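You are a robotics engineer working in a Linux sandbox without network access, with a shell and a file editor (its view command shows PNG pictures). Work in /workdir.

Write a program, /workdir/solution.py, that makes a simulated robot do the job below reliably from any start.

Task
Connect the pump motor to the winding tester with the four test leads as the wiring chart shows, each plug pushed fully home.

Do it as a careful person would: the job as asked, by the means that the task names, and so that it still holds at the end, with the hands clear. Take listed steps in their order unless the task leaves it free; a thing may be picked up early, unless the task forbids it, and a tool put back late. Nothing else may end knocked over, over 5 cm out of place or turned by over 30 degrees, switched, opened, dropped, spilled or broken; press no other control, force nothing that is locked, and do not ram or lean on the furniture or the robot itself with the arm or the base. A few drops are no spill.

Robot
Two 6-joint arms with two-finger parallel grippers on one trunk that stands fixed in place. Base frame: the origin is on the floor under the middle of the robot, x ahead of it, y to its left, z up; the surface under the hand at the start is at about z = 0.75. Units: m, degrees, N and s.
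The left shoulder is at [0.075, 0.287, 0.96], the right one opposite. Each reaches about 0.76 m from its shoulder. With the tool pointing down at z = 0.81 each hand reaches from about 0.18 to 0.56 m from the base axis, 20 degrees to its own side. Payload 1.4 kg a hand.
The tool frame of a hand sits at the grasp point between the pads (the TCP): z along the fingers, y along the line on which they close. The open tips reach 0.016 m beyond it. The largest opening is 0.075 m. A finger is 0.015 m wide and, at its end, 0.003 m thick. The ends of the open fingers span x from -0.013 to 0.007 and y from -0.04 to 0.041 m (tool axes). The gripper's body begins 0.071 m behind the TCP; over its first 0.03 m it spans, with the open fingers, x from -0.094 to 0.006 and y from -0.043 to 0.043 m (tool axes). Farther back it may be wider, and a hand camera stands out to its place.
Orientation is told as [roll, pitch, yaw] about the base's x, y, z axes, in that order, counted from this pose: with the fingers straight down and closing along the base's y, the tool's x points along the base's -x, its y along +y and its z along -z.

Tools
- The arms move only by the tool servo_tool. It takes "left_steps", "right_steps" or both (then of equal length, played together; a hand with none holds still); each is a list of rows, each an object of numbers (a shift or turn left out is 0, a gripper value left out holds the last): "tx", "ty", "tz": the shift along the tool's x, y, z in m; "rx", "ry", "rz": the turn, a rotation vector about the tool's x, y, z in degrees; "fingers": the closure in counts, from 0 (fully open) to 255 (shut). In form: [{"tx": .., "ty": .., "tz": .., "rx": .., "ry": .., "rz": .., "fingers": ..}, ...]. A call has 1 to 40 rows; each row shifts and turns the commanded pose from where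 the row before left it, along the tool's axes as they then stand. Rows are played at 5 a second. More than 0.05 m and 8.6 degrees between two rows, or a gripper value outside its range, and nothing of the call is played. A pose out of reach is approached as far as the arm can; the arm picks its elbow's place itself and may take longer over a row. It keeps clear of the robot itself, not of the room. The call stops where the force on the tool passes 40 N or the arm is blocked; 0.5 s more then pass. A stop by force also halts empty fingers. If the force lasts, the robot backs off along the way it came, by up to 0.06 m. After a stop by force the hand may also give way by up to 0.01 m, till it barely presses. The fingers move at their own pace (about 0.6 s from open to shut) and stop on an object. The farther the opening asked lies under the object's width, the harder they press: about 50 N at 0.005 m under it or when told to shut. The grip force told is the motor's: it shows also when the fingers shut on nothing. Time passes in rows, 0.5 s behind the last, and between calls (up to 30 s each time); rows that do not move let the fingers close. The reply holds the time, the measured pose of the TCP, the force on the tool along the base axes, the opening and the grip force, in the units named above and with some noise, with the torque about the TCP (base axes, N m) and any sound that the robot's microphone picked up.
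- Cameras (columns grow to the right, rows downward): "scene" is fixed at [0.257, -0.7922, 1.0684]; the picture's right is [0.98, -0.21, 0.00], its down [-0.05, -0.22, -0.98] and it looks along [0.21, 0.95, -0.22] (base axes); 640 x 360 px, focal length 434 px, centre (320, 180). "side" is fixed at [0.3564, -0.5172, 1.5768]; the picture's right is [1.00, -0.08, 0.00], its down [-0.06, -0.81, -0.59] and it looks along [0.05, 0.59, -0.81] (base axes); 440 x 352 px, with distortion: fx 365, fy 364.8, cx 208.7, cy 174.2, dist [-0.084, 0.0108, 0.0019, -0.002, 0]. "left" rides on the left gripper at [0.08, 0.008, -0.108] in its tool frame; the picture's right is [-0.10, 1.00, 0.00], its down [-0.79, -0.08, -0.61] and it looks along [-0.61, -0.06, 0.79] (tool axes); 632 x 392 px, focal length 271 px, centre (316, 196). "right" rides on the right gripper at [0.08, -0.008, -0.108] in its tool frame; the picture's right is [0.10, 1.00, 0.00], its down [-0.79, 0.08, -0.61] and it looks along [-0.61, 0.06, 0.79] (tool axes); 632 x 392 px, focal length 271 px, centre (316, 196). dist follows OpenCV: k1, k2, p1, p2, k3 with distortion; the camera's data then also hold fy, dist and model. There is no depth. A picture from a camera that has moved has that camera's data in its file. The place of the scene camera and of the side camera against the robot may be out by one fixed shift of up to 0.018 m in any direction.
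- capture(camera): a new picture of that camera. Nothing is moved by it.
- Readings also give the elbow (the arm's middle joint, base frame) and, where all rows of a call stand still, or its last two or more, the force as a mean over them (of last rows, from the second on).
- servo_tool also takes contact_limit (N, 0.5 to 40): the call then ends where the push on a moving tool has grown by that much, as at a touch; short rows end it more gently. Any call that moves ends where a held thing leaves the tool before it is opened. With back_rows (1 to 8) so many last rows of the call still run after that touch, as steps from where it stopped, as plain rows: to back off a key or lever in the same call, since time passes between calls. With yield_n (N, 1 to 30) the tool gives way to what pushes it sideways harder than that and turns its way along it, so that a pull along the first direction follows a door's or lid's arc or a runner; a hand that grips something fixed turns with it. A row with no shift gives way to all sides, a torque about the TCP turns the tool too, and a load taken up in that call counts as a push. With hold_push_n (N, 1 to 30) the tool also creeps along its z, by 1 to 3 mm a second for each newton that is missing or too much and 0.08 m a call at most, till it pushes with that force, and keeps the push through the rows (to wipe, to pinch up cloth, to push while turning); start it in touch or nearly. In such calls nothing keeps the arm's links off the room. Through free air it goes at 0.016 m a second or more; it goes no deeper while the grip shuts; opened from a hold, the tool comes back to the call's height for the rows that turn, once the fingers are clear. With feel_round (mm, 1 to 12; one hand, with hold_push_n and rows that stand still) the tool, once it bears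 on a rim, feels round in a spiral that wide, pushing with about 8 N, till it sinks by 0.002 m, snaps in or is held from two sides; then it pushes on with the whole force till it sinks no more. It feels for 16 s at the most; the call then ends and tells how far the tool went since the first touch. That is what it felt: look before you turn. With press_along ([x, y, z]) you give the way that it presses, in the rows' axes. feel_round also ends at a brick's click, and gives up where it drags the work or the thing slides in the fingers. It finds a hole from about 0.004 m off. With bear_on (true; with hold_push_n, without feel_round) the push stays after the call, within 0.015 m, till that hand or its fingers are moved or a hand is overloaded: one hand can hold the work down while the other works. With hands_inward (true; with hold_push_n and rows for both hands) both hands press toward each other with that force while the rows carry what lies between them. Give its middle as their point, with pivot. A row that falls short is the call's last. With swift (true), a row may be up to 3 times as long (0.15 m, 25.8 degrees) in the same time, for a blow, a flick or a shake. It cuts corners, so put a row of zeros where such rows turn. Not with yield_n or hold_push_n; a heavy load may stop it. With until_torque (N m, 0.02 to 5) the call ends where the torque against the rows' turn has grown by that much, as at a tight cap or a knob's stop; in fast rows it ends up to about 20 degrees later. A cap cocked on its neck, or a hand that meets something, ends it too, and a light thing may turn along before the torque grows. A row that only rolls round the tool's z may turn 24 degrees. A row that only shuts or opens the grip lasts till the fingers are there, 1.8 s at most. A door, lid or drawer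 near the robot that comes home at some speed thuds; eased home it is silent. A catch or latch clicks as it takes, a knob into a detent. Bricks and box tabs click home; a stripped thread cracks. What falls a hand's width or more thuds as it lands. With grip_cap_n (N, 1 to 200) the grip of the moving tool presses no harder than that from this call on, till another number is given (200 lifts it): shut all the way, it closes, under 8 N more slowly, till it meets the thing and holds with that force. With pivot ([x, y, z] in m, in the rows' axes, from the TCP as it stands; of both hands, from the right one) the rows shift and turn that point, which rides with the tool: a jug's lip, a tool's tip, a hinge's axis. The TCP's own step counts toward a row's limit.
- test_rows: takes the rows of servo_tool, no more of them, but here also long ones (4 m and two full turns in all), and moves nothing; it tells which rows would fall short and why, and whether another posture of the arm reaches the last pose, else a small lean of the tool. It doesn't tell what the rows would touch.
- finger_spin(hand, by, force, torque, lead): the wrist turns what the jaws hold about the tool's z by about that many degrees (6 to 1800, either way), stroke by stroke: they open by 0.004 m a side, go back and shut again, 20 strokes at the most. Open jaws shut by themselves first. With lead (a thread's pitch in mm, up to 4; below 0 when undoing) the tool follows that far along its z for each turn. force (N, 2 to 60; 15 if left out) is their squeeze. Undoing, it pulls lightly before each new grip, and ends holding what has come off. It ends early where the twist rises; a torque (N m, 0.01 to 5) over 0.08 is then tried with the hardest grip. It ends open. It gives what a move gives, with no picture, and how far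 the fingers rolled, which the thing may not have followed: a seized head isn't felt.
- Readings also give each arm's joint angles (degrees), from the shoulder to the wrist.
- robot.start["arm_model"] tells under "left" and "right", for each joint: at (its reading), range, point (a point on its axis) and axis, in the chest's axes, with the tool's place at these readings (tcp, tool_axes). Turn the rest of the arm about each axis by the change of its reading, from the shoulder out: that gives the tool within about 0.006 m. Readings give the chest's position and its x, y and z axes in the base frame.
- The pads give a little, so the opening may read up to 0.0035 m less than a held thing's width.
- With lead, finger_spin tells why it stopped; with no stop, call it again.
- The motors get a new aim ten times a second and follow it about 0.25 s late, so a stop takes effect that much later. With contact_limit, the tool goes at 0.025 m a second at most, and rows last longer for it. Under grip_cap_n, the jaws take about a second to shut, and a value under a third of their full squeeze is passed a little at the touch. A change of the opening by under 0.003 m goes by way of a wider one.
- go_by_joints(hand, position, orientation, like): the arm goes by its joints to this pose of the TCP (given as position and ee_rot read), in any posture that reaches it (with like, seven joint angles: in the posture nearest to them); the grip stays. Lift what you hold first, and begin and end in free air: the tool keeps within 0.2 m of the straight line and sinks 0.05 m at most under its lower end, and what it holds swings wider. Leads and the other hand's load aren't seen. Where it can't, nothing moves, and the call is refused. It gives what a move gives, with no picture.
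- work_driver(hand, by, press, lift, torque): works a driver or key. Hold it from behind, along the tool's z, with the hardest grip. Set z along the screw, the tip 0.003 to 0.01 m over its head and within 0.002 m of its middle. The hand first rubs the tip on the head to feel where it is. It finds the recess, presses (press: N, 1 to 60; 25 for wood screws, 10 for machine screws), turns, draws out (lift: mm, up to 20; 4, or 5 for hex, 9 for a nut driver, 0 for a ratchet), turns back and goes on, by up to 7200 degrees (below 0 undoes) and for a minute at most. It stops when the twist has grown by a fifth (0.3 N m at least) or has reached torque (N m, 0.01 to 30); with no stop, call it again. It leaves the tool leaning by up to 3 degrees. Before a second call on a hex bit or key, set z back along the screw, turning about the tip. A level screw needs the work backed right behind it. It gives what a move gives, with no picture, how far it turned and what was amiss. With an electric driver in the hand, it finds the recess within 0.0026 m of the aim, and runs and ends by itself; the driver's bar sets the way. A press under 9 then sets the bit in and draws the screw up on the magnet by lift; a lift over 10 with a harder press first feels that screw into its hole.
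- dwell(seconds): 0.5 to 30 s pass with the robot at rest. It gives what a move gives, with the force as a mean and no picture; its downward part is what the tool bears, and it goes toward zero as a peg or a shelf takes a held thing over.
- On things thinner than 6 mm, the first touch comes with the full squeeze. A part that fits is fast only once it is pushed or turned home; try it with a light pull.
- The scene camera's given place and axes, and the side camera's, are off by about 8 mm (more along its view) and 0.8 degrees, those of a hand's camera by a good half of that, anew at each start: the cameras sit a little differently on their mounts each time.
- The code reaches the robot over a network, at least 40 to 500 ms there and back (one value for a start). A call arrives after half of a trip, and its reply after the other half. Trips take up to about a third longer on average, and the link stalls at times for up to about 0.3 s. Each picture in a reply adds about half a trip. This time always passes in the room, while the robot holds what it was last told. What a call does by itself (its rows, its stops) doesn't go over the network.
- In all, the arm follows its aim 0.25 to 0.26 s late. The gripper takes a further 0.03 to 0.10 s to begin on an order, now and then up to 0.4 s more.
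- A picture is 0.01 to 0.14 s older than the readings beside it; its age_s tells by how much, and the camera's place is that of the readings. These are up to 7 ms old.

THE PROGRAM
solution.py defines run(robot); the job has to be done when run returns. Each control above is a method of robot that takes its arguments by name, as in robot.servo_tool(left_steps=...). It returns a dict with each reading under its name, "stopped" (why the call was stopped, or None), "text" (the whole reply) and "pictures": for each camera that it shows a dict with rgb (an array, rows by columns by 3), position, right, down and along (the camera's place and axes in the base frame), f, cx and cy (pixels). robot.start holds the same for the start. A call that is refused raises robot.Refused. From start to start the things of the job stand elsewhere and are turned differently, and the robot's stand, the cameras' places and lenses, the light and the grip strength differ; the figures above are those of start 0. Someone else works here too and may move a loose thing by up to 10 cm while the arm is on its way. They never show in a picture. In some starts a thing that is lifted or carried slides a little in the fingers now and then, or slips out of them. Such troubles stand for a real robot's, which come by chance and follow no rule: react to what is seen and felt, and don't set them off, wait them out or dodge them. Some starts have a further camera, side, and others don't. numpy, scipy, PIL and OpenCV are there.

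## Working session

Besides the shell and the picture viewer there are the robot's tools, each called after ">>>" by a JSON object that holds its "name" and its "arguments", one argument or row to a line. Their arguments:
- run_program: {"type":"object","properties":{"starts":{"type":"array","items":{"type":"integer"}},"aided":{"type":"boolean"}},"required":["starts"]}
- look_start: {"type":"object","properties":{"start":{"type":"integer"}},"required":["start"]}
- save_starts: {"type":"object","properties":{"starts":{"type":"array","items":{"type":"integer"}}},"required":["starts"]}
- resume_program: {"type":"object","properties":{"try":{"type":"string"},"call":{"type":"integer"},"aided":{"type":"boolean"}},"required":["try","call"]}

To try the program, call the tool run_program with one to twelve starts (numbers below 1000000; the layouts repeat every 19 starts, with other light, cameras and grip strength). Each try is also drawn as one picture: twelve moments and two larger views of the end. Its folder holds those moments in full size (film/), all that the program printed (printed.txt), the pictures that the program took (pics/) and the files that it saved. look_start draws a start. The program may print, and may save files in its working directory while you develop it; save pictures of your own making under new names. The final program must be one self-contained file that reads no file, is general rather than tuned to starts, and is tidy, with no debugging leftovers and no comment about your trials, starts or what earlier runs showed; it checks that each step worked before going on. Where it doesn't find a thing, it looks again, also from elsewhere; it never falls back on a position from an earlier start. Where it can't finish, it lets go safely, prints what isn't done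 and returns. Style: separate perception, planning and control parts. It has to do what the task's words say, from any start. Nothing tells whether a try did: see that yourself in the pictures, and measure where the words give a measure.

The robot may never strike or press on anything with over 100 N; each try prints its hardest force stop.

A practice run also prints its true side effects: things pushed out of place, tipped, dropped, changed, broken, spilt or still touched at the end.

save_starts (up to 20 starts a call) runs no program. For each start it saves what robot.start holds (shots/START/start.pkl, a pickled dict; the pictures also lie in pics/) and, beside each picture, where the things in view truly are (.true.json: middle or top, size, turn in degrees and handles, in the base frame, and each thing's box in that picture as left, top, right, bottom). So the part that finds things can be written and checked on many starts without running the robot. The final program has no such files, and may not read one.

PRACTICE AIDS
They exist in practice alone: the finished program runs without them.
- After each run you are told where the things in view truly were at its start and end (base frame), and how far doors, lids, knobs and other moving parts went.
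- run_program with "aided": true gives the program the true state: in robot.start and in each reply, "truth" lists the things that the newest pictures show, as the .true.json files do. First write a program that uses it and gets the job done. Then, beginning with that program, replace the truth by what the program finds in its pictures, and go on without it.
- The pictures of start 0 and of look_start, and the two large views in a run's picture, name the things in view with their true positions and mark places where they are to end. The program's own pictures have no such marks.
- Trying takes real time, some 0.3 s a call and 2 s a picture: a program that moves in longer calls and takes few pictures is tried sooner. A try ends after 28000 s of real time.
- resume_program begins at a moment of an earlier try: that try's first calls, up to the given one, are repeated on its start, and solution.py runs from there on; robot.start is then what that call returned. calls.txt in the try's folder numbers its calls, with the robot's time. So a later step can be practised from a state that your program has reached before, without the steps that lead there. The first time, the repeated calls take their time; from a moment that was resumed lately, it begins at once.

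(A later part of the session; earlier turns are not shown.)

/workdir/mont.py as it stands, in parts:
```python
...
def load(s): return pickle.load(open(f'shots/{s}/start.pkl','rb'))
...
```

View /workdir/viz/m_scene_0.png

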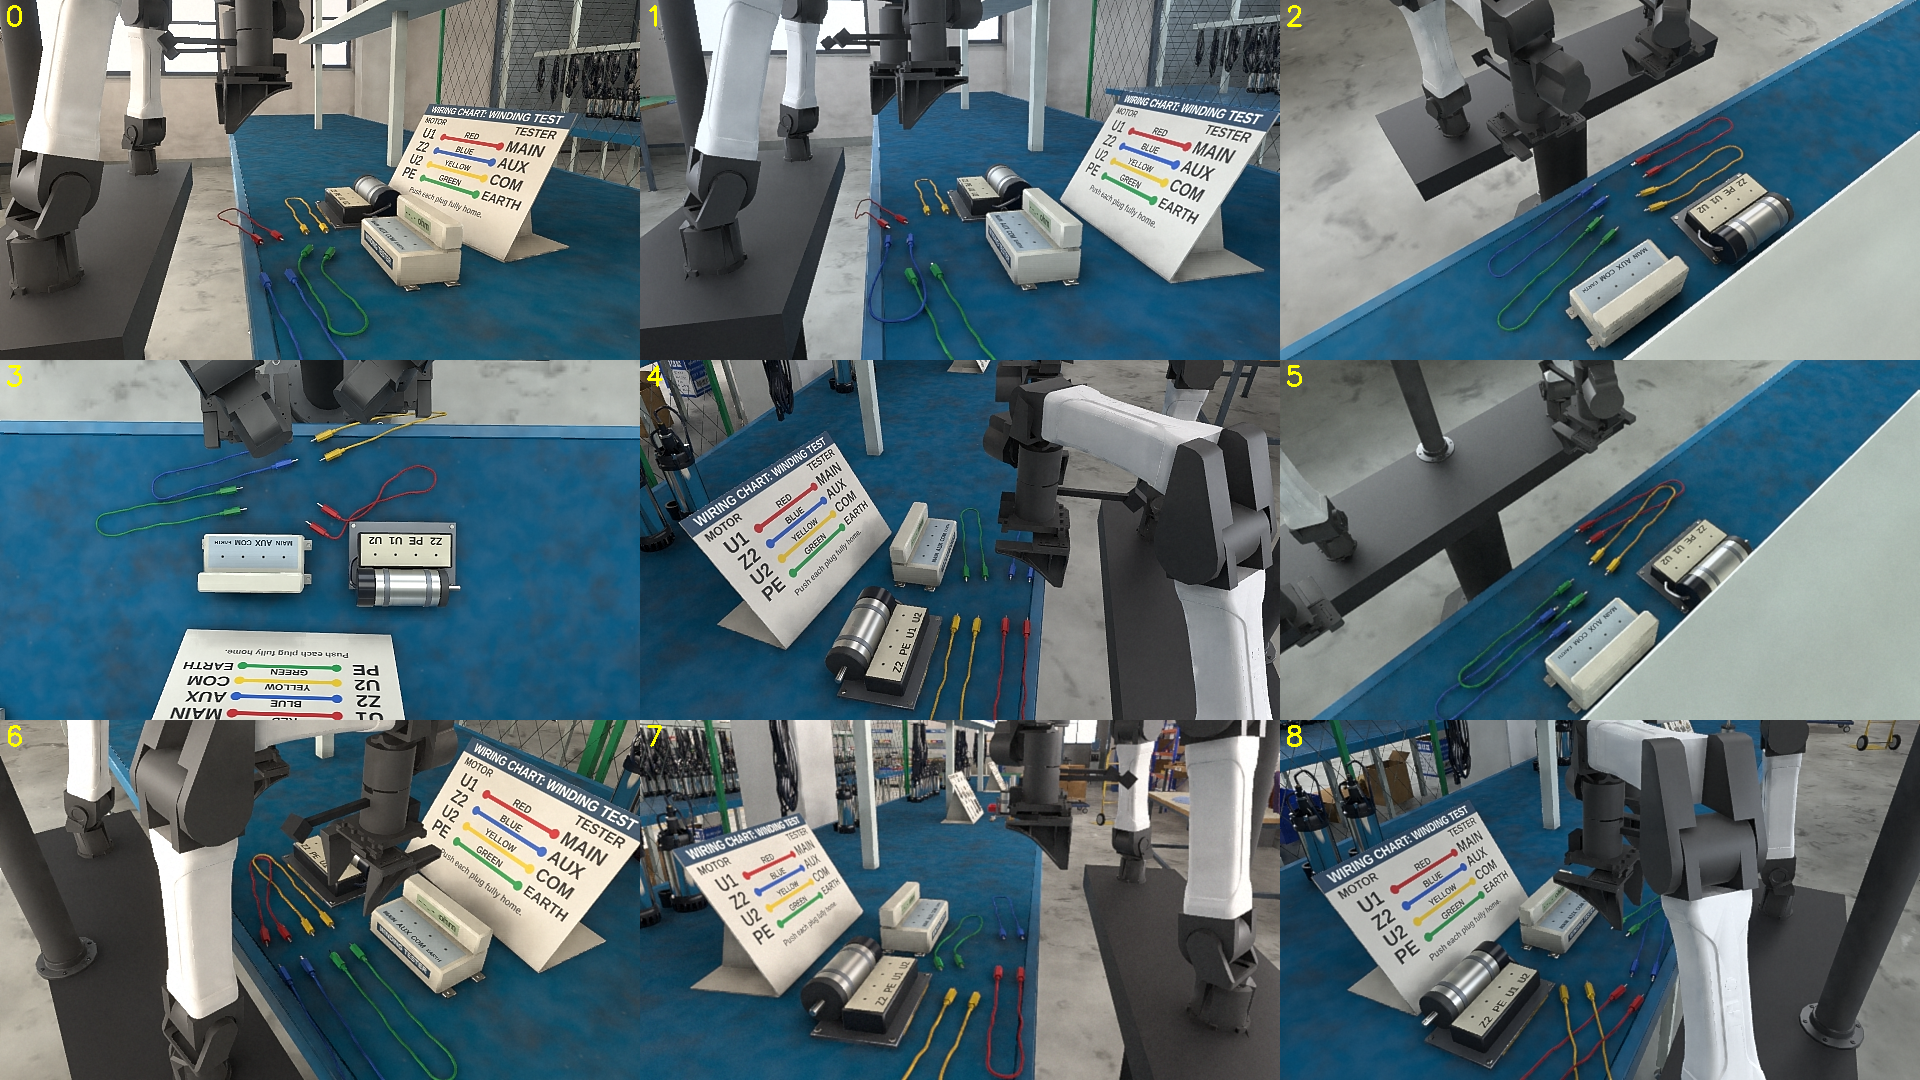

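View /workdir/viz/m_scene_1.png

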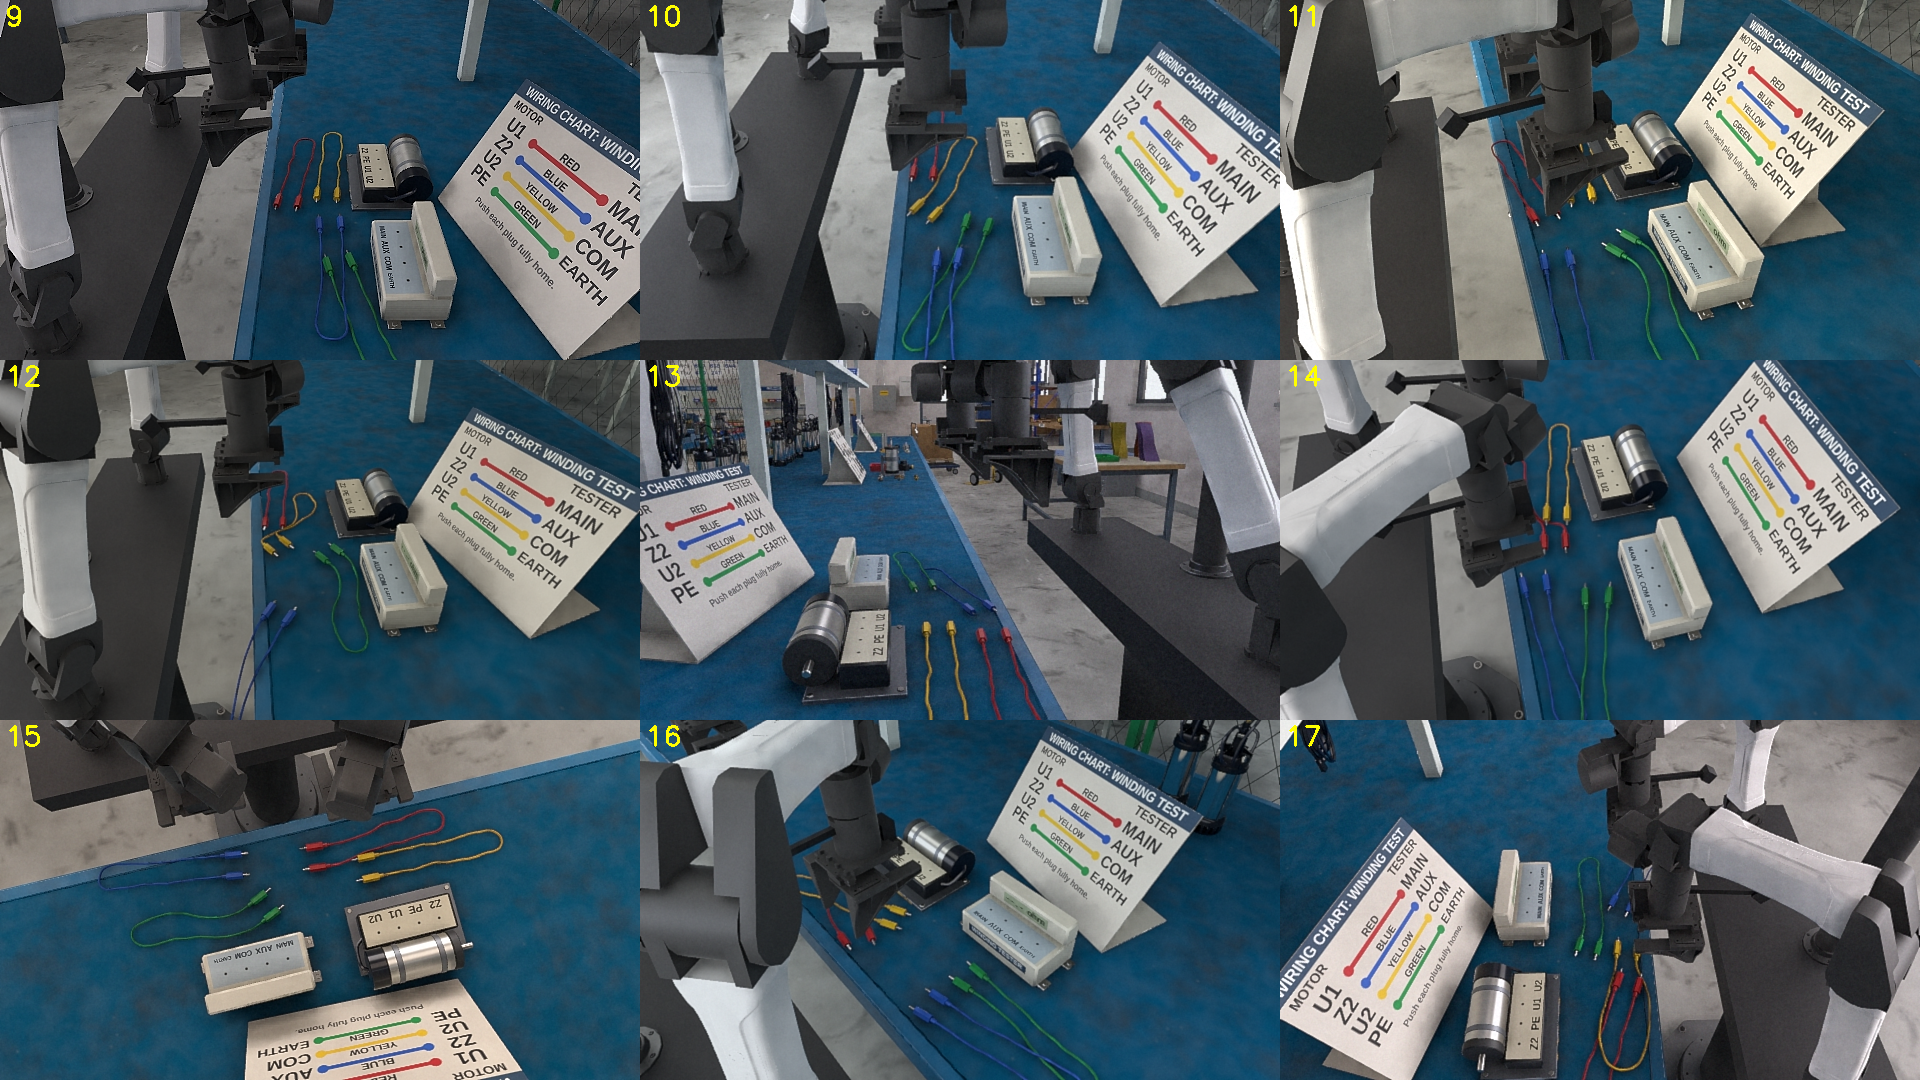

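View /workdir/viz/m_left_0.png

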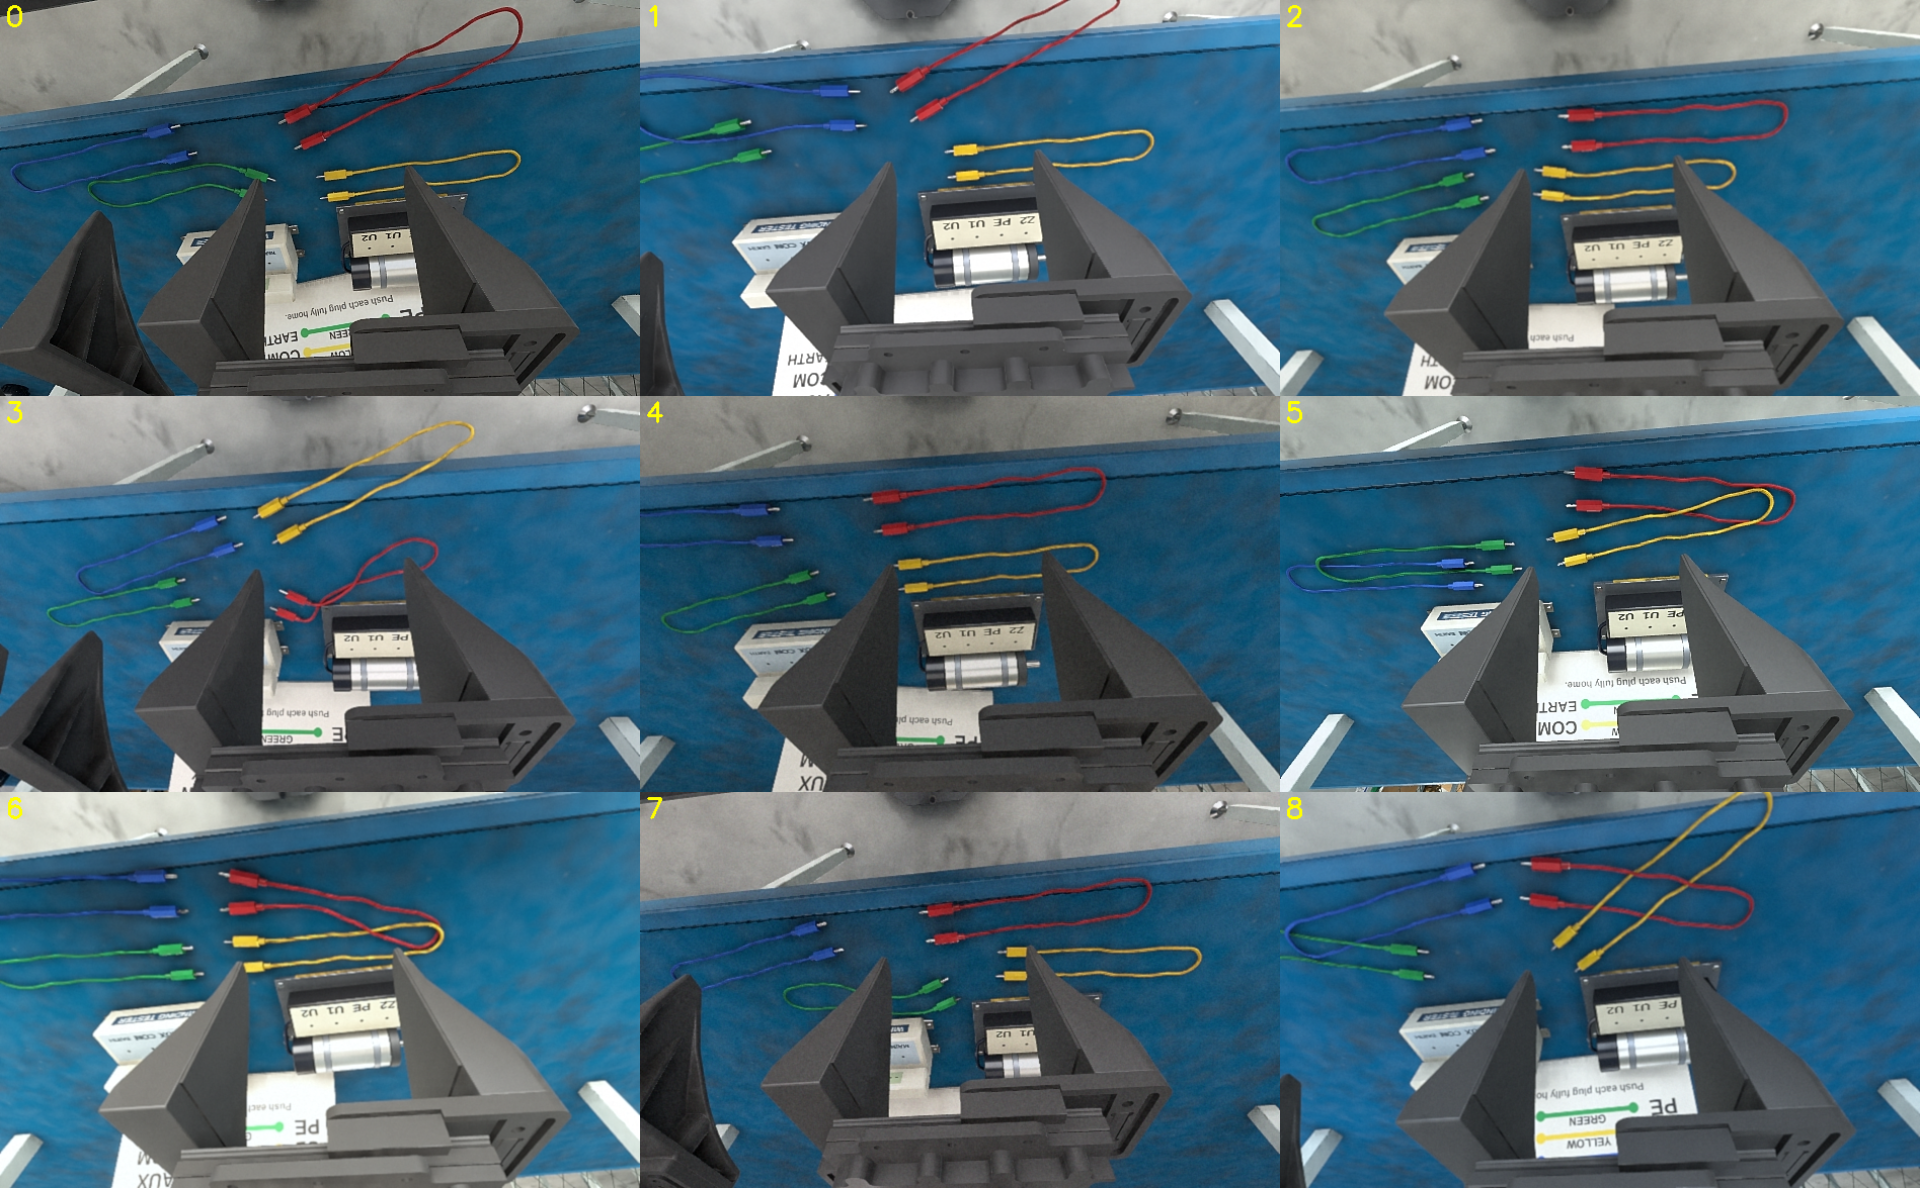

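```bash
cd /workdir; cat > tr.py <<'E'
import json,glob
names=set()
for s in range(19):
    th={}
    for f in glob.glob(f'shots/{s}/pics/*.true.json'):
        for t in json.load(open(f))['things']:
            th[(t['name'],tuple(t['centre']))]=t; names.add(t['name'])
    print(s,' '.join(f"{k[0][0]}({k[1][0]:.3f},{k[1][1]:.3f},{k[1][2]:.3f};{t['yaw']:.0f},{t['tilt']})" for k,t in sorted(th.items()) if 'plug' in k[0]))
print(names)
E
python3 tr.py
python3 -c "
import pickle,cv2
d=pickle.load(open('shots/3/start.pkl','rb'))
im=d['pictures']['scene']['rgb'][40:260,80:480,::-1]
cv2.imwrite('viz/a.png',cv2.resize(im,None,fx=4,fy=4,interpolation=cv2.INTER_CUBIC))
"
```

```text
0 b(0.309,-0.131,0.756;7,90) b(0.353,-0.126,0.756;7,90) g(0.404,-0.021,0.756;-30,90) g(0.442,-0.043,0.756;-30,90) r(0.314,0.049,0.757;-162,90) r(0.355,0.062,0.756;-162,90) y(0.417,0.088,0.756;-179,90) y(0.461,0.089,0.756;-179,90)
1 b(0.272,-0.032,0.756;-4,90) b(0.316,-0.035,0.756;-4,90) g(0.304,-0.183,0.756;9,90) g(0.348,-0.176,0.756;9,90) r(0.267,0.050,0.756;-155,90) r(0.307,0.069,0.756;-154,90) y(0.366,0.114,0.756;-179,90) y(0.410,0.114,0.756;-179,90)
2 b(0.317,-0.111,0.756;6,90) b(0.360,-0.107,0.756;6,90) g(0.399,-0.150,0.756;12,90) g(0.442,-0.141,0.756;12,90) r(0.318,0.037,0.756;178,90) r(0.362,0.036,0.756;178,90) y(0.399,-0.012,0.756;167,90) y(0.442,-0.022,0.756;167,90)
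3 b(0.323,-0.101,0.756;16,90) b(0.365,-0.089,0.756;16,90) g(0.422,-0.203,0.756;11,90) g(0.466,-0.194,0.756;11,90) r(0.461,-0.006,0.756;147,90) r(0.498,-0.030,0.756;147,90) y(0.311,-0.020,0.756;-156,90) y(0.351,-0.001,0.756;-155,90)
4 b(0.316,-0.226,0.756;-1,90) b(0.360,-0.227,0.756;-1,90) g(0.420,-0.211,0.756;13,90) g(0.463,-0.201,0.756;13,90) r(0.311,-0.069,0.756;-177,90) r(0.355,-0.066,0.756;-177,90) y(0.412,-0.055,0.756;-178,90) y(0.456,-0.054,0.756;-178,90)
5 b(0.427,-0.063,0.756;-2,90) b(0.471,-0.064,0.756;-2,90) g(0.400,0.008,0.756;-1,90) g(0.444,0.008,0.756;-1,90) r(0.310,0.143,0.756;171,90) r(0.351,0.139,0.756;175,90) y(0.394,0.103,0.756;-171,90) y(0.437,0.111,0.756;-169,90)
6 b(0.265,-0.119,0.756;-5,90) b(0.309,-0.122,0.756;-5,90) g(0.363,-0.137,0.756;-2,90) g(0.407,-0.138,0.756;-2,90) r(0.277,-0.022,0.756;162,90) r(0.316,-0.034,0.756;177,90) y(0.363,-0.043,0.756;174,90) y(0.406,-0.044,0.756;177,90)
7 b(0.323,-0.130,0.756;11,90) b(0.366,-0.121,0.756;11,90) g(0.440,0.034,0.756;24,90) g(0.480,0.052,0.756;24,90) r(0.315,0.052,0.756;-177,90) r(0.359,0.055,0.756;-177,90) y(0.390,0.160,0.756;175,90) y(0.433,0.156,0.756;175,90)
8 b(0.262,-0.120,0.756;8,90) b(0.306,-0.113,0.756;8,90) g(0.357,-0.241,0.757;-15,88) g(0.399,-0.254,0.756;-16,90) r(0.266,-0.030,0.756;171,90) r(0.308,-0.043,0.756;164,90) y(0.367,-0.024,0.757;-144,88) y(0.410,0.003,0.757;-146,90)
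9 b(0.415,0.050,0.756;3,90) b(0.459,0.052,0.756;2,90) g(0.429,-0.067,0.756;12,90) g(0.472,-0.056,0.756;14,90) r(0.326,0.115,0.756;172,90) r(0.369,0.109,0.756;172,90) y(0.411,0.140,0.756;175,90) y(0.455,0.136,0.756;175,90)
10 b(0.371,-0.211,0.757;-6,89) b(0.410,-0.205,0.757;-12,90) g(0.427,-0.116,0.756;-16,90) g(0.469,-0.129,0.756;-18,90) r(0.315,0.025,0.756;176,90) r(0.359,0.022,0.756;176,90) y(0.324,-0.084,0.756;148,90) y(0.361,-0.107,0.756;148,90)
11 b(0.315,-0.025,0.756;-4,90) b(0.359,-0.029,0.756;-4,90) g(0.436,-0.033,0.756;34,90) g(0.473,-0.009,0.756;34,90) r(0.319,0.085,0.756;-170,90) r(0.362,0.093,0.756;-170,90) y(0.399,0.120,0.756;172,90) y(0.443,0.114,0.756;172,90)
12 b(0.315,-0.066,0.756;-32,90) b(0.352,-0.090,0.756;-33,90) g(0.432,0.079,0.756;30,90) g(0.470,0.101,0.756;30,90) r(0.315,0.220,0.756;174,90) r(0.359,0.215,0.756;174,90) y(0.327,0.112,0.756;-148,90) y(0.364,0.135,0.756;-148,90)
13 b(0.315,-0.125,0.756;18,90) b(0.357,-0.112,0.756;18,90) g(0.419,-0.257,0.757;8,89) g(0.461,-0.250,0.756;10,90) r(0.310,-0.007,0.756;177,90) r(0.354,-0.009,0.756;177,90) y(0.403,-0.046,0.756;178,90) y(0.447,-0.047,0.756;178,90)
14 b(0.319,0.027,0.756;3,90) b(0.364,0.023,0.756;-4,90) g(0.431,-0.026,0.756;-12,90) g(0.475,-0.034,0.756;-20,90) r(0.375,0.104,0.756;171,90) r(0.418,0.097,0.756;171,90) y(0.393,0.177,0.756;167,90) y(0.436,0.166,0.756;167,90)
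15 b(0.325,-0.096,0.756;-8,90) b(0.369,-0.102,0.756;-8,90) g(0.421,-0.065,0.756;25,90) g(0.461,-0.047,0.756;25,90) r(0.347,0.055,0.756;175,90) r(0.391,0.051,0.756;175,90) y(0.394,0.153,0.756;179,90) y(0.438,0.152,0.756;179,90)
16 b(0.328,-0.154,0.756;14,90) b(0.371,-0.144,0.756;11,90) g(0.420,-0.151,0.756;10,90) g(0.464,-0.148,0.756;0,90) r(0.319,0.071,0.756;173,90) r(0.365,0.050,0.757;163,88) y(0.413,0.047,0.756;-157,90) y(0.452,0.067,0.757;-158,90)
17 b(0.327,-0.182,0.756;-26,90) b(0.367,-0.201,0.756;-26,90) g(0.405,-0.065,0.756;-15,90) g(0.447,-0.077,0.756;-15,90) r(0.318,0.016,0.756;161,90) r(0.359,0.001,0.756;161,90) y(0.315,-0.073,0.756;173,90) y(0.358,-0.079,0.756;173,90)
18 b(0.270,-0.123,0.756;-3,90) b(0.314,-0.125,0.756;-3,90) g(0.384,-0.141,0.756;34,90) g(0.420,-0.117,0.756;34,90) r(0.274,0.019,0.756;150,90) r(0.312,-0.003,0.756;150,90) y(0.351,0.063,0.756;169,90) y(0.394,0.055,0.756;169,90)
{'red test lead', 'yellow test plug', 'blue test lead', 'green test plug', 'blue test plug', 'red test plug', 'green test lead', 'yellow test lead'}
```

View /workdir/viz/a.png

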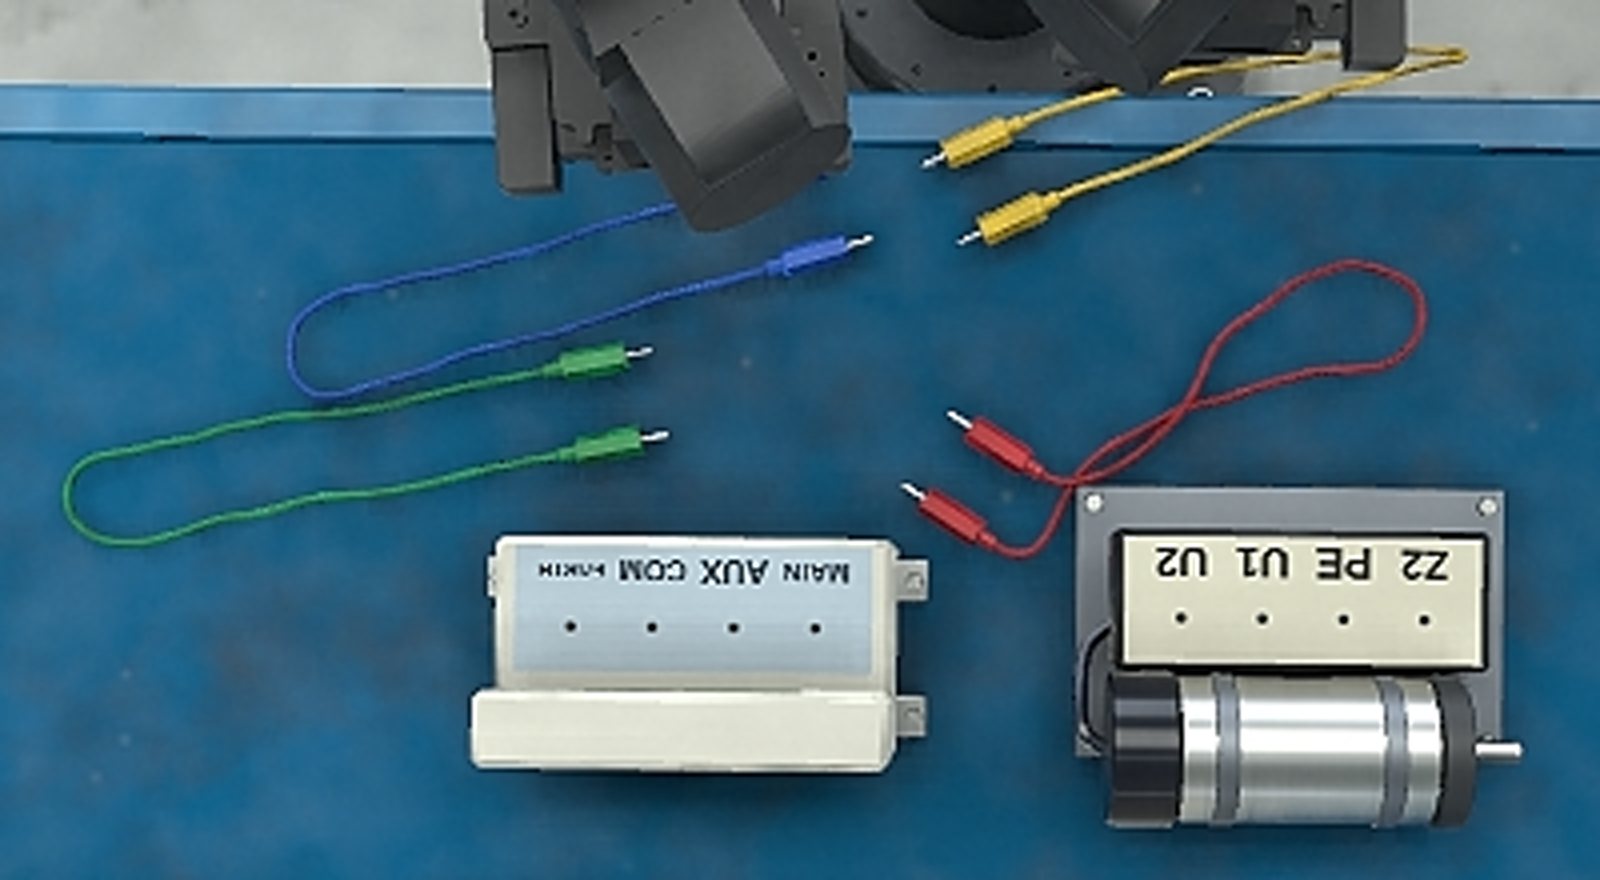

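```bash
cd /workdir; cat > kin.py <<'E'
import numpy as np,pickle
from scipy.spatial.transform import Rotation as Rot
def rod(a,t):
    K=np.array([[0,-a[2],a[1]],[a[2],0,-a[0]],[-a[1],a[0],0]])
    return np.eye(3)+np.sin(t)*K+(1-np.cos(t))*K@K
class Arm:
    def __init__(s,m,chest):
        idx=[0,1,3,4,5,6]
        s.at=np.array(m['at'])[idx]; s.rng=np.array(m['range'])[idx]
        s.pt=np.array(m['point'])[idx]+chest; ax=np.array(m['axis'])[idx]; s.ax=ax/np.linalg.norm(ax,axis=1)[:,None]
        s.tcp=np.array(m['tcp'])+chest; s.R=Rot.from_matrix(np.array(m['tool_axes']).T).as_matrix()
    def fk(s,q,full=False):
        R=np.eye(3);t=np.zeros(3);P=[];A=[]
        for i in range(6):
            P.append(R@s.pt[i]+t);A.append(R@s.ax[i])
            Ri=rod(s.ax[i],np.radians(q[i]-s.at[i]))
            t=t+R@(s.pt[i]-Ri@s.pt[i]);R=R@Ri
        p=R@s.tcp+t
        if full: return p,R@s.R,np.array(P),np.array(A)
        return p,R@s.R
if __name__=='__main__':
    np.set_printoptions(precision=4,suppress=True)
    for st in (0,5):
      d=pickle.load(open(f'shots/{st}/start.pkl','rb'))
      for h in ('left','right'):
        a=Arm(d['arm_model'][h],np.array(d['chest position']))
        for q in ([0,0,0,0,90,0],[0,0,90,90,90,0]):
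            p,R,P,A=a.fk(q,True)
            print(h,q,p);print(R.T);print(np.hstack([P,A]))
E
python3 kin.py | head -44
```

```text
left [0, 0, 0, 0, 90, 0] [0.0641 0.3    1.7095]
[[ 1.     -0.     -0.0001]
 [ 0.      1.     -0.    ]
 [ 0.0001  0.      1.    ]]
[[ 0.06    0.3     0.9192  0.      0.     -1.    ]
 [ 0.08    0.3     0.9601 -0.      1.      0.    ]
 [ 0.08    0.3     1.2241 -0.      1.     -0.    ]
 [ 0.02    0.3     1.4691 -0.      1.     -0.    ]
 [-0.0194  0.3     1.5432 -1.     -0.      0.0001]
 [ 0.0201  0.3     1.5784 -0.0001 -0.     -1.    ]]
left [0, 0, 90, 90, 90, 0] [0.281  0.3    1.0437]
[[-1.     -0.0001  0.0001]
 [-0.0001  1.      0.    ]
 [-0.0001  0.     -1.    ]]
[[ 0.06    0.3     0.9192  0.      0.     -1.    ]
 [ 0.08    0.3     0.9601 -0.      1.      0.    ]
 [ 0.08    0.3     1.2241 -0.      1.     -0.    ]
 [ 0.325   0.3     1.2841 -0.      1.     -0.    ]
 [ 0.3645  0.3     1.2101  1.      0.     -0.0001]
 [ 0.325   0.3     1.1748  0.0001 -0.      1.    ]]
right [0, 0, 0, 0, 90, 0] [ 0.0638 -0.3     1.7095]
[[ 1.      0.0001  0.0002]
 [-0.0001  1.      0.0001]
 [-0.0002 -0.0001  1.    ]]
[[ 0.06   -0.3     0.9192  0.      0.      1.    ]
 [ 0.08   -0.3     0.9601 -0.0001  1.      0.    ]
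 [ 0.0799 -0.3     1.2241 -0.0001  1.      0.    ]
 [ 0.0199 -0.3     1.4692 -0.0001  1.     -0.    ]
 [-0.0196 -0.3     1.5432  1.      0.0001  0.0002]
 [ 0.0199 -0.3     1.5785 -0.0002 -0.0001  1.    ]]
right [0, 0, 90, 90, 90, 0] [ 0.281  -0.3     1.0438]
[[-1.     -0.     -0.0002]
 [-0.      1.     -0.0001]
 [ 0.0002 -0.0001 -1.    ]]
[[ 0.06   -0.3     0.9192  0.      0.      1.    ]
 [ 0.08   -0.3     0.9601 -0.0001  1.      0.    ]
 [ 0.0799 -0.3     1.2241 -0.0001  1.      0.    ]
 [ 0.3249 -0.2999  1.2841 -0.0001  1.      0.    ]
 [ 0.3645 -0.3     1.2101 -1.     -0.0001 -0.0002]
 [ 0.325  -0.3     1.1748  0.0002 -0.0001 -1.    ]]
left [0, 0, 0, 0, 90, 0] [0.064  0.3002 1.7092]
[[ 1.     -0.0001 -0.0002]
 [ 0.0001  1.      0.    ]
 [ 0.0002 -0.      1.    ]]
```

```bash
cd /workdir; cat >> kin.py <<'E'

def ik(side,p,R):
    """side=+1 left, -1 right. returns q (deg), margin (deg)"""
    w=p-0.044*R[:,0]-0.1663*R[:,2]
    d=w-np.array([0.06,0.3*side,0.96])
    az=np.arctan2(d[1],d[0]); r=np.hypot(d[0],d[1])-0.02; h=d[2]
    Rl=rod([0,0,1],-az)@R
    z=Rl[:,2]
    lat=np.arcsin(np.clip(z[1],-1,1))      # sideways lean
    ph=np.arctan2(z[0],z[2])               # pitch from up
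    M=(rod([0,1,0],ph)@rod([1,0,0],-lat)).T@Rl
    roll=np.arctan2(M[1,0],M[0,0])
    r4=r-0.074*np.sin(ph); h4=h-0.074*np.cos(ph)
    L1=0.264;L2=np.hypot(0.245,0.06);o=np.arctan2(0.06,0.245)
    D=np.hypot(r4,h4); c=(D*D-L1*L1-L2*L2)/(2*L1*L2)
    if abs(c)>1: return None,-(D-L1-L2)*1000
    e=np.arccos(c); q3=e+o
    q2=np.arctan2(r4,h4)-np.arctan2(L2*np.sin(e),L1+L2*np.cos(e))
    q4=(ph-q2-q3+np.pi)%(2*np.pi)-np.pi
    q=np.degrees([-side*az,q2,q3,q4,np.pi/2+side*lat,-roll])
    return q,0
E
cat > t1.py <<'E'
from kin import *
np.set_printoptions(precision=2,suppress=True)
d=pickle.load(open(f'shots/0/start.pkl','rb'))
for h,sd in (('left',1),('right',-1)):
    a=Arm(d['arm_model'][h],np.array(d['chest position']))
    for q in ([20,30,80,40,60,50],[-20,60,60,-40,130,-70]):
        p,R=a.fk(q); print(h,q,ik(sd,p,R))
E
python3 t1.py
```

```text
left [20, 30, 80, 40, 60, 50] (array([20.  , 30.01, 79.97, 40.02, 60.  , 50.  ]), 0)
left [-20, 60, 60, -40, 130, -70] (array([-20.01,  60.01,  59.96, -39.96, 130.  , -70.  ]), 0)
right [20, 30, 80, 40, 60, 50] (array([ 20.  ,  29.99,  79.99,  40.01,  60.  , -50.  ]), 0)
right [-20, 60, 60, -40, 130, -70] (array([-20.  ,  59.99,  59.98, -39.98, 130.  ,  70.  ]), 0)
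```

```bash
cd /workdir; sed -i 's/np.pi\/2+side\*lat,-roll/np.pi\/2+side*lat,-side*roll/' kin.py; cat >> kin.py <<'E'
LO=np.array([-148,-88,2,-88,2,-118.]);HI=np.array([173,118,175,88,178,118.])
def margin(side,p,R):
    q,m=ik(side,p,R)
    if q is None: return -99,None
    mm=np.minimum(q-LO,HI-q); mm[2]=min(mm[2],q[2]-13.8-10)
    return mm.min(),q
def pickR(a,t,b=0):
    p=np.array([np.cos(np.radians(a)),np.sin(np.radians(a)),0]);t=np.radians(t);up=np.array([0,0,1.])
    z=-np.cos(t)*up+np.sin(t)*p; x=np.cos(t)*p+np.sin(t)*up
    return rod(p,np.radians(b))@np.array([x,np.cross(z,x),z]).T
def insR(a,t):
    f=np.array([np.cos(np.radians(a)),np.sin(np.radians(a)),0]);t=np.radians(t);up=np.array([0,0,1.])
    z=-np.sin(t)*up+np.cos(t)*f; x=-np.cos(t)*up-np.sin(t)*f
    return np.array([x,np.cross(z,x),z]).T
E
cat > t2.py <<'E'
from kin import *
np.set_printoptions(precision=0,suppress=True,linewidth=200)
print('left arm pick: feasible pin azimuths')
for t in (0,20,30,35):
  print('t',t)
  for x in (0.27,0.33,0.40,0.47):
    s=''
    for y in (0.2,0.1,0.0,-0.1,-0.2):
        ok=[a for a in range(0,360,5) if margin(1,np.array([x,y,0.76]),pickR(a,t))[0]>3]
        # compress
        segs=[];
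        for a in ok:
            if segs and a-segs[-1][1]==5: segs[-1][1]=a
            else: segs.append([a,a])
        s+=f'{y:5.1f}:{str(segs):26s}'
    print(x,s)
print('insert')
for t in (30,):
  for x in (0.48,0.55):
    s=''
    for y in (0.3,0.2,0.1,0.0,-0.1,-0.2,-0.3):
        ok=[a for a in range(-90,90,5) if margin(1,np.array([x,y,0.815]),insR(a,t))[0]>3]
        s+=f'{y:5.1f}:{(ok[0],ok[-1]) if ok else None} '
    print(x,s)
print(margin(1,np.array([0.53,0.1,0.815]),insR(0,30)))
print(margin(1,np.array([0.53,0.1,0.815]),insR(-20,30)))
E
python3 t2.py
```

```text
left arm pick: feasible pin azimuths
t 0
0.27   0.2:[[30, 275]]                 0.1:[[15, 255]]                 0.0:[[5, 245]]                 -0.1:[[0, 235]]                 -0.2:[[0, 5], [220, 230], [355, 355]]
0.33   0.2:[[40, 280]]                 0.1:[[25, 265]]                 0.0:[[15, 250]]                -0.1:[[5, 240]]                 -0.2:[]                        
0.4   0.2:[[45, 285]]                 0.1:[[30, 270]]                 0.0:[[20, 255]]                -0.1:[[15, 45], [215, 245]]     -0.2:[]                        
0.47   0.2:[[50, 285]]                 0.1:[[35, 270]]                 0.0:[[25, 80], [205, 260]]     -0.1:[]                         -0.2:[]                        
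t 20
0.27   0.2:[[20, 290]]                 0.1:[[5, 265]]                  0.0:[[0, 250]]                 -0.1:[[0, 60], [175, 240], [355, 355]] -0.2:[[0, 10], [215, 235], [350, 355]]
0.33   0.2:[[30, 290]]                 0.1:[[15, 270]]                 0.0:[[10, 115], [145, 255]]    -0.1:[[0, 50], [200, 245]]      -0.2:[[0, 5], [235, 240]]      
0.4   0.2:[[40, 290]]                 0.1:[[25, 275]]                 0.0:[[15, 80], [195, 260]]     -0.1:[[10, 35], [225, 250]]     -0.2:[]                        
0.47   0.2:[[45, 130], [205, 290]]     0.1:[[30, 95], [215, 275]]      0.0:[[20, 55], [230, 265]]     -0.1:[[15, 20], [255, 255]]     -0.2:[]                        
t 30
0.27   0.2:[[15, 295]]                 0.1:[[5, 270]]                  0.0:[[0, 95], [155, 250]]      -0.1:[[0, 45], [190, 240], [355, 355]] -0.2:[[0, 10], [215, 235], [350, 355]]
0.33   0.2:[[25, 290]]                 0.1:[[15, 275]]                 0.0:[[5, 80], [185, 260]]      -0.1:[[0, 40], [205, 245]]      -0.2:[[0, 5], [230, 240], [355, 355]]
0.4   0.2:[[35, 145], [180, 290]]     0.1:[[25, 100], [195, 275]]     0.0:[[15, 65], [210, 260]]     -0.1:[[10, 30], [230, 250]]     -0.2:[]                        
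0.47   0.2:[[40, 105], [225, 290]]     0.1:[[30, 80], [225, 280]]      0.0:[[20, 50], [235, 265]]     -0.1:[[15, 20], [250, 255]]     -0.2:[]                        
t 35
0.27   0.2:[[15, 295]]                 0.1:[[5, 270]]                  0.0:[[0, 80], [170, 255], [355, 355]] -0.1:[[0, 40], [195, 240], [355, 355]] -0.2:[[0, 10], [215, 235], [350, 355]]
0.33   0.2:[[25, 295]]                 0.1:[[15, 115], [170, 275]]     0.0:[[5, 70], [195, 260]]      -0.1:[[0, 40], [210, 245]]      -0.2:[[0, 5], [230, 240], [355, 355]]
0.4   0.2:[[35, 125], [205, 290]]     0.1:[[25, 90], [205, 275]]      0.0:[[15, 60], [215, 265]]     -0.1:[[10, 30], [230, 250]]     -0.2:[]                        
0.47   0.2:[[40, 100], [235, 290]]     0.1:[[30, 75], [230, 280]]      0.0:[[20, 50], [240, 265]]     -0.1:[[15, 20], [250, 255]]     -0.2:[]                        
insert
0.48   0.3:(-85, 85)   0.2:(-90, 70)   0.1:(-90, 60)   0.0:(-90, 45)  -0.1:(-90, 25)  -0.2:(-90, -5)  -0.3:None 
0.55   0.3:(-85, 85)   0.2:(-90, 70)   0.1:(-90, 55)   0.0:(-90, 35)  -0.1:(-90, 15)  -0.2:(-70, -20)  -0.3:None 
(np.float64(57.66069080761623), array([ 30.,  37., 117., -30., 116.,  16.]))
(np.float64(51.24727194683952), array([ 24.,  36., 121., -37.,  93.,   2.]))
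```

```bash
cd /workdir; cat > base.py <<'E'
import numpy as np, cv2, time, pickle
from scipy.spatial.transform import Rotation as Rot
np.set_printoptions(precision=4,suppress=True,linewidth=200)
R0=np.diag([-1.,1,-1])
def rod(a,t):
    K=np.array([[0,-a[2],a[1]],[a[2],0,-a[0]],[-a[1],a[0],0]])
    return np.eye(3)+np.sin(t)*K+(1-np.cos(t))*K@K
def pose(r,h):
    return np.array(r[h+'_position'],float),Rot.from_euler('xyz',r[h+'_ee_rot'],degrees=True).as_matrix()@R0
def pickR(a,t,b=0):
    p=np.array([np.cos(np.radians(a)),np.sin(np.radians(a)),0]);t=np.radians(t);up=np.array([0,0,1.])
    z=-np.cos(t)*up+np.sin(t)*p; x=np.cos(t)*p+np.sin(t)*up
    return rod(p,np.radians(b))@np.array([x,np.cross(z,x),z]).T
def insR(a,t):
    f=np.array([np.cos(np.radians(a)),np.sin(np.radians(a)),0]);t=np.radians(t);up=np.array([0,0,1.])
    z=-np.sin(t)*up+np.cos(t)*f; x=-np.cos(t)*up-np.sin(t)*f
    return np.array([x,np.cross(z,x),z]).T
def rows(p0,Ra,p1,Rb,step=0.03,ang=8,fingers=None):
    rv=Rot.from_matrix(Ra.T@Rb).as_rotvec()
    n=max(1,int(np.ceil(max(np.linalg.norm(p1-p0)/step,np.degrees(np.linalg.norm(rv))/ang))))
    out=[];R=Ra
    for i in range(n):
        t=R.T@(p1-p0)/n; r=np.degrees(rv)/n
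        d=dict(tx=t[0],ty=t[1],tz=t[2],rx=r[0],ry=r[1],rz=r[2])
        if fingers is not None: d['fingers']=fingers
        out.append({k:float(v) for k,v in d.items()}); R=R@Rot.from_rotvec(rv/n).as_matrix()
    return out
class Rob:
    def __init__(s,robot):
        s.r=robot;s.last=robot.start;s.cmd={h:pose(s.last,h) for h in ('left','right')};s.log=[]
    def go(s,h,p,R=None,step=0.03,fingers=None,tag='',**kw):
        p0,Ra=s.cmd[h]; p=np.array(p,float)
        if R is None: R=Ra
        t=time.time()
        r=s.r.servo_tool(**{h+'_steps':rows(p0,Ra,p,R,step,fingers=fingers)},**kw)
        s.cmd[h]=(p,R); s.last=r
        pm,Rm=pose(r,h)
        print(tag,h,'cmd',p,'err',(pm-p)*1000,'rot',np.degrees(Rot.from_matrix(Rm@R.T).as_rotvec()).round(1),'F',r[h+'_wrist_force'],'gap',r[h+'_finger_gap'],r[h+'_finger_force'],'q',r[h+'_joint angles'],r['stopped'],'clk',r['clock'],list(r['pictures']),'dt',round(time.time()-t,1))
        s.log.append((tag,r))
        return r
    def cap(s,c,tag=''):
        r=s.r.capture(camera=c); s.log.append((tag,r)); return r
    def save(s):
        pickle.dump(s.log,open('log.pkl','wb'))
E
cat > e1.py <<'E'
def run(robot):
    b=Rob(robot)
    print(robot.start['truth'][:3])
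    r=b.go('left',[0.45,0.14,0.95],pickR(180,0),tag='a'); print(r['text']); print(r.keys())
    b.go('right',[0.45,-0.12,0.95],pickR(180,0),tag='b')
    b.go('left',[0.53,0.14,0.90],pickR(180,0),tag='c')
    b.go('right',[0.53,-0.12,0.90],pickR(180,0),tag='d')
    b.go('left',[0.45,0.14,0.95],pickR(180,0),tag='e')
    b.go('right',[0.35,-0.25,0.95],pickR(180,0),tag='f')
    a=270
    b.go('left',[0.417,0.10,0.86],pickR(a,30),fingers=150,tag='g')
    b.go('left',[0.417,0.097,0.80],tag='h')
    r=b.cap('scene'); print(r['text'])
    b.save()
E
cat base.py e1.py > solution.py
```

```text
(no output)
```

>>> {"name": "run_program", "arguments": {
  "starts": [0],
  "aided": true
}}

```text
start 0: the program ran to its end; ended at 15 s after 9 calls; force stops 0; side effects: none; picture: runs/002_start0/film.png
truly, at the start (base frame, m): red test lead middle [0.283, 0.211, 0.749]; red test plug middle [0.314, 0.049, 0.757], turned -162.0 degrees; red test plug middle [0.355, 0.062, 0.756], turned -162.0 degrees; blue test lead middle [0.351, -0.291, 0.753]; blue test plug middle [0.309, -0.131, 0.756], turned 7.0 degrees; blue test plug middle [0.353, -0.126, 0.756], turned 7.0 degrees; yellow test lead middle [0.437, 0.253, 0.753]; yellow test plug middle [0.417, 0.088, 0.756], turned -179.0 degrees; yellow test plug middle [0.461, 0.089, 0.756], turned -179.0 degrees; green test lead middle [0.402, -0.188, 0.753]; green test plug middle [0.404, -0.021, 0.756], turned -30.0 degrees; green test plug middle [0.442, -0.043, 0.756], turned -30.0 degrees
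truly, at the end (base frame, m): red test lead middle [0.283, 0.211, 0.749]; red test plug middle [0.314, 0.049, 0.757], turned -162.0 degrees; red test plug middle [0.355, 0.062, 0.756], turned -162.0 degrees; blue test lead middle [0.351, -0.291, 0.753]; blue test plug middle [0.309, -0.131, 0.756], turned 7.0 degrees; blue test plug middle [0.353, -0.126, 0.756], turned 7.0 degrees; yellow test lead middle [0.437, 0.253, 0.753]; yellow test plug middle [0.417, 0.088, 0.756], turned -179.0 degrees; yellow test plug middle [0.461, 0.089, 0.756], turned -179.0 degrees; green test lead middle [0.402, -0.188, 0.753]; green test plug middle [0.404, -0.021, 0.756], turned -30.0 degrees; green test plug middle [0.442, -0.043, 0.756], turned -30.0 degrees; wiring chart middle [0.782, 0.078, 0.883], turned -78.0 degrees
.0 q [20.5, 47.0, 0.0, 45.3, 87.5, 90.5, 20.6] None clk 2.1 [] dt 1.7
clock: 2.1
left_position: [0.4481, 0.1394, 0.9492]
left_ee_rot: [0.4, -0.3, 0.0]
left_wrist_force: [-4.2, 0.9, -1.8]
left_moment: [0.05, -0.02, 0.04]
left_finger_gap: 0.0749
left_finger_force: 0.0
left_joint angles: [20.5, 47.0, 0.0, 45.3, 87.5, 90.5, 20.6]
left_elbow: [0.2599, 0.225, 1.1399]
right_position: [0.2633, -0.073, 1.0103]
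right_ee_rot: [0.3, 0.0, 0.1]
right_wrist_force: [0.0, -0.6, -0.3]
right_moment: [0.04, -0.03, 0.02]
right_finger_gap: 0.0749
right_finger_force: 0.0
right_joint angles: [42.5, 14.3, 0.0, 81.6, 84.0, 89.8, 42.4]
right_elbow: [0.123, -0.243, 1.216]
left joints allow a turn about the tool's z of: [10.0, -100.0]
chest position: [0.0, -0.0, 0.9601]
chest axes: [[1.0, 0.0, 0.0], [0.0, 1.0, 0.0], [0.0, 0.0, 1.0]]
dict_keys(['stopped', 'text', 'clock', 'left_position', 'left_ee_rot', 'left_wrist_force', 'left_moment', 'left_finger_gap', 'left_finger_force', 'left_joint angles', 'left_elbow', 'right_position', 'right_ee_rot', 'right_wrist_force', 'right_moment', 'right_finger_gap', 'right_finger_force', 'right_joint angles', 'right_elbow', "left joints allow a turn about the tool's z of", 'chest position', 'chest axes', 'truth', 'pictures'])
b right cmd [ 0.45 -0.12  0.95] err [-7.7  1.5  2.1] rot [ 0.3 -1.2 -0.1] F [-4.4, -2.2, -1.9] gap 0.0749 0.1 q [23.1, 46.4, 0.0, 45.7, 86.7, 90.2, 23.1] None clk 4.3 [] dt 1.8
c left cmd [0.53 0.14 0.9 ] err [-71.7  -0.6  42.4] rot [ 0.  -0.5  0.1] F [-5.0, 2.3, -2.1] gap 0.0749 0.0 q [20.0, 50.0, 0.0, 41.5, 88.0, 90.2, 20.1] None clk 5.3 [] dt 0.8
d right cmd [ 0.53 -0.12  0.9 ] err [-76.9   2.2  44.7] rot [ 0.6 -1.8 -0.1] F [-2.5, -0.8, -2.0] gap 0.0749 0.1 q [22.7, 48.9, 0.0, 42.7, 86.5, 90.2, 22.7] None clk 6.2 [] dt 1.5
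e left cmd [0.45 0.14 0.95] err [-73.1   0.7  39.3] rot [ 0.1 -0.3 -0.1] F [2.2, -1.4, 0.9] gap 0.0749 0.0 q [23.9, 28.0, 0.0, 67.4, 84.4, 90.2, 23.8] None clk 7.8 [] dt 1.2
f right cmd [ 0.35 -0.25  0.95] err [-80.2  -0.8  43.2] rot [-0.2 -0.5 -0. ] F [1.8, 0.0, -0.2] gap 0.0749 0.0 q [11.2, -3.4, 0.0, 104.8, 78.1, 90.3, 11.1] None clk 10.3 [] dt 1.9
g left cmd [0.417 0.1   0.86 ] err [-71.2   1.1  42. ] rot [-0.  -0.5 -0.2] F [2.1, 0.0, 0.5] gap 0.0312 0.0 q [15.2, 9.6, 0.0, 123.4, 38.0, 61.3, 107.2] None clk 13.5 [] dt 2.5
h left cmd [0.417 0.097 0.8  ] err [-72.3  -0.3  42.9] rot [-0.1 -0.5 -0.3] F [0.4, 0.3, 1.8] gap 0.0312 0.0 q [16.1, 17.8, 0.0, 129.5, 23.2, 61.3, 108.1] None clk 14.9 [] dt 1.7
taken
```

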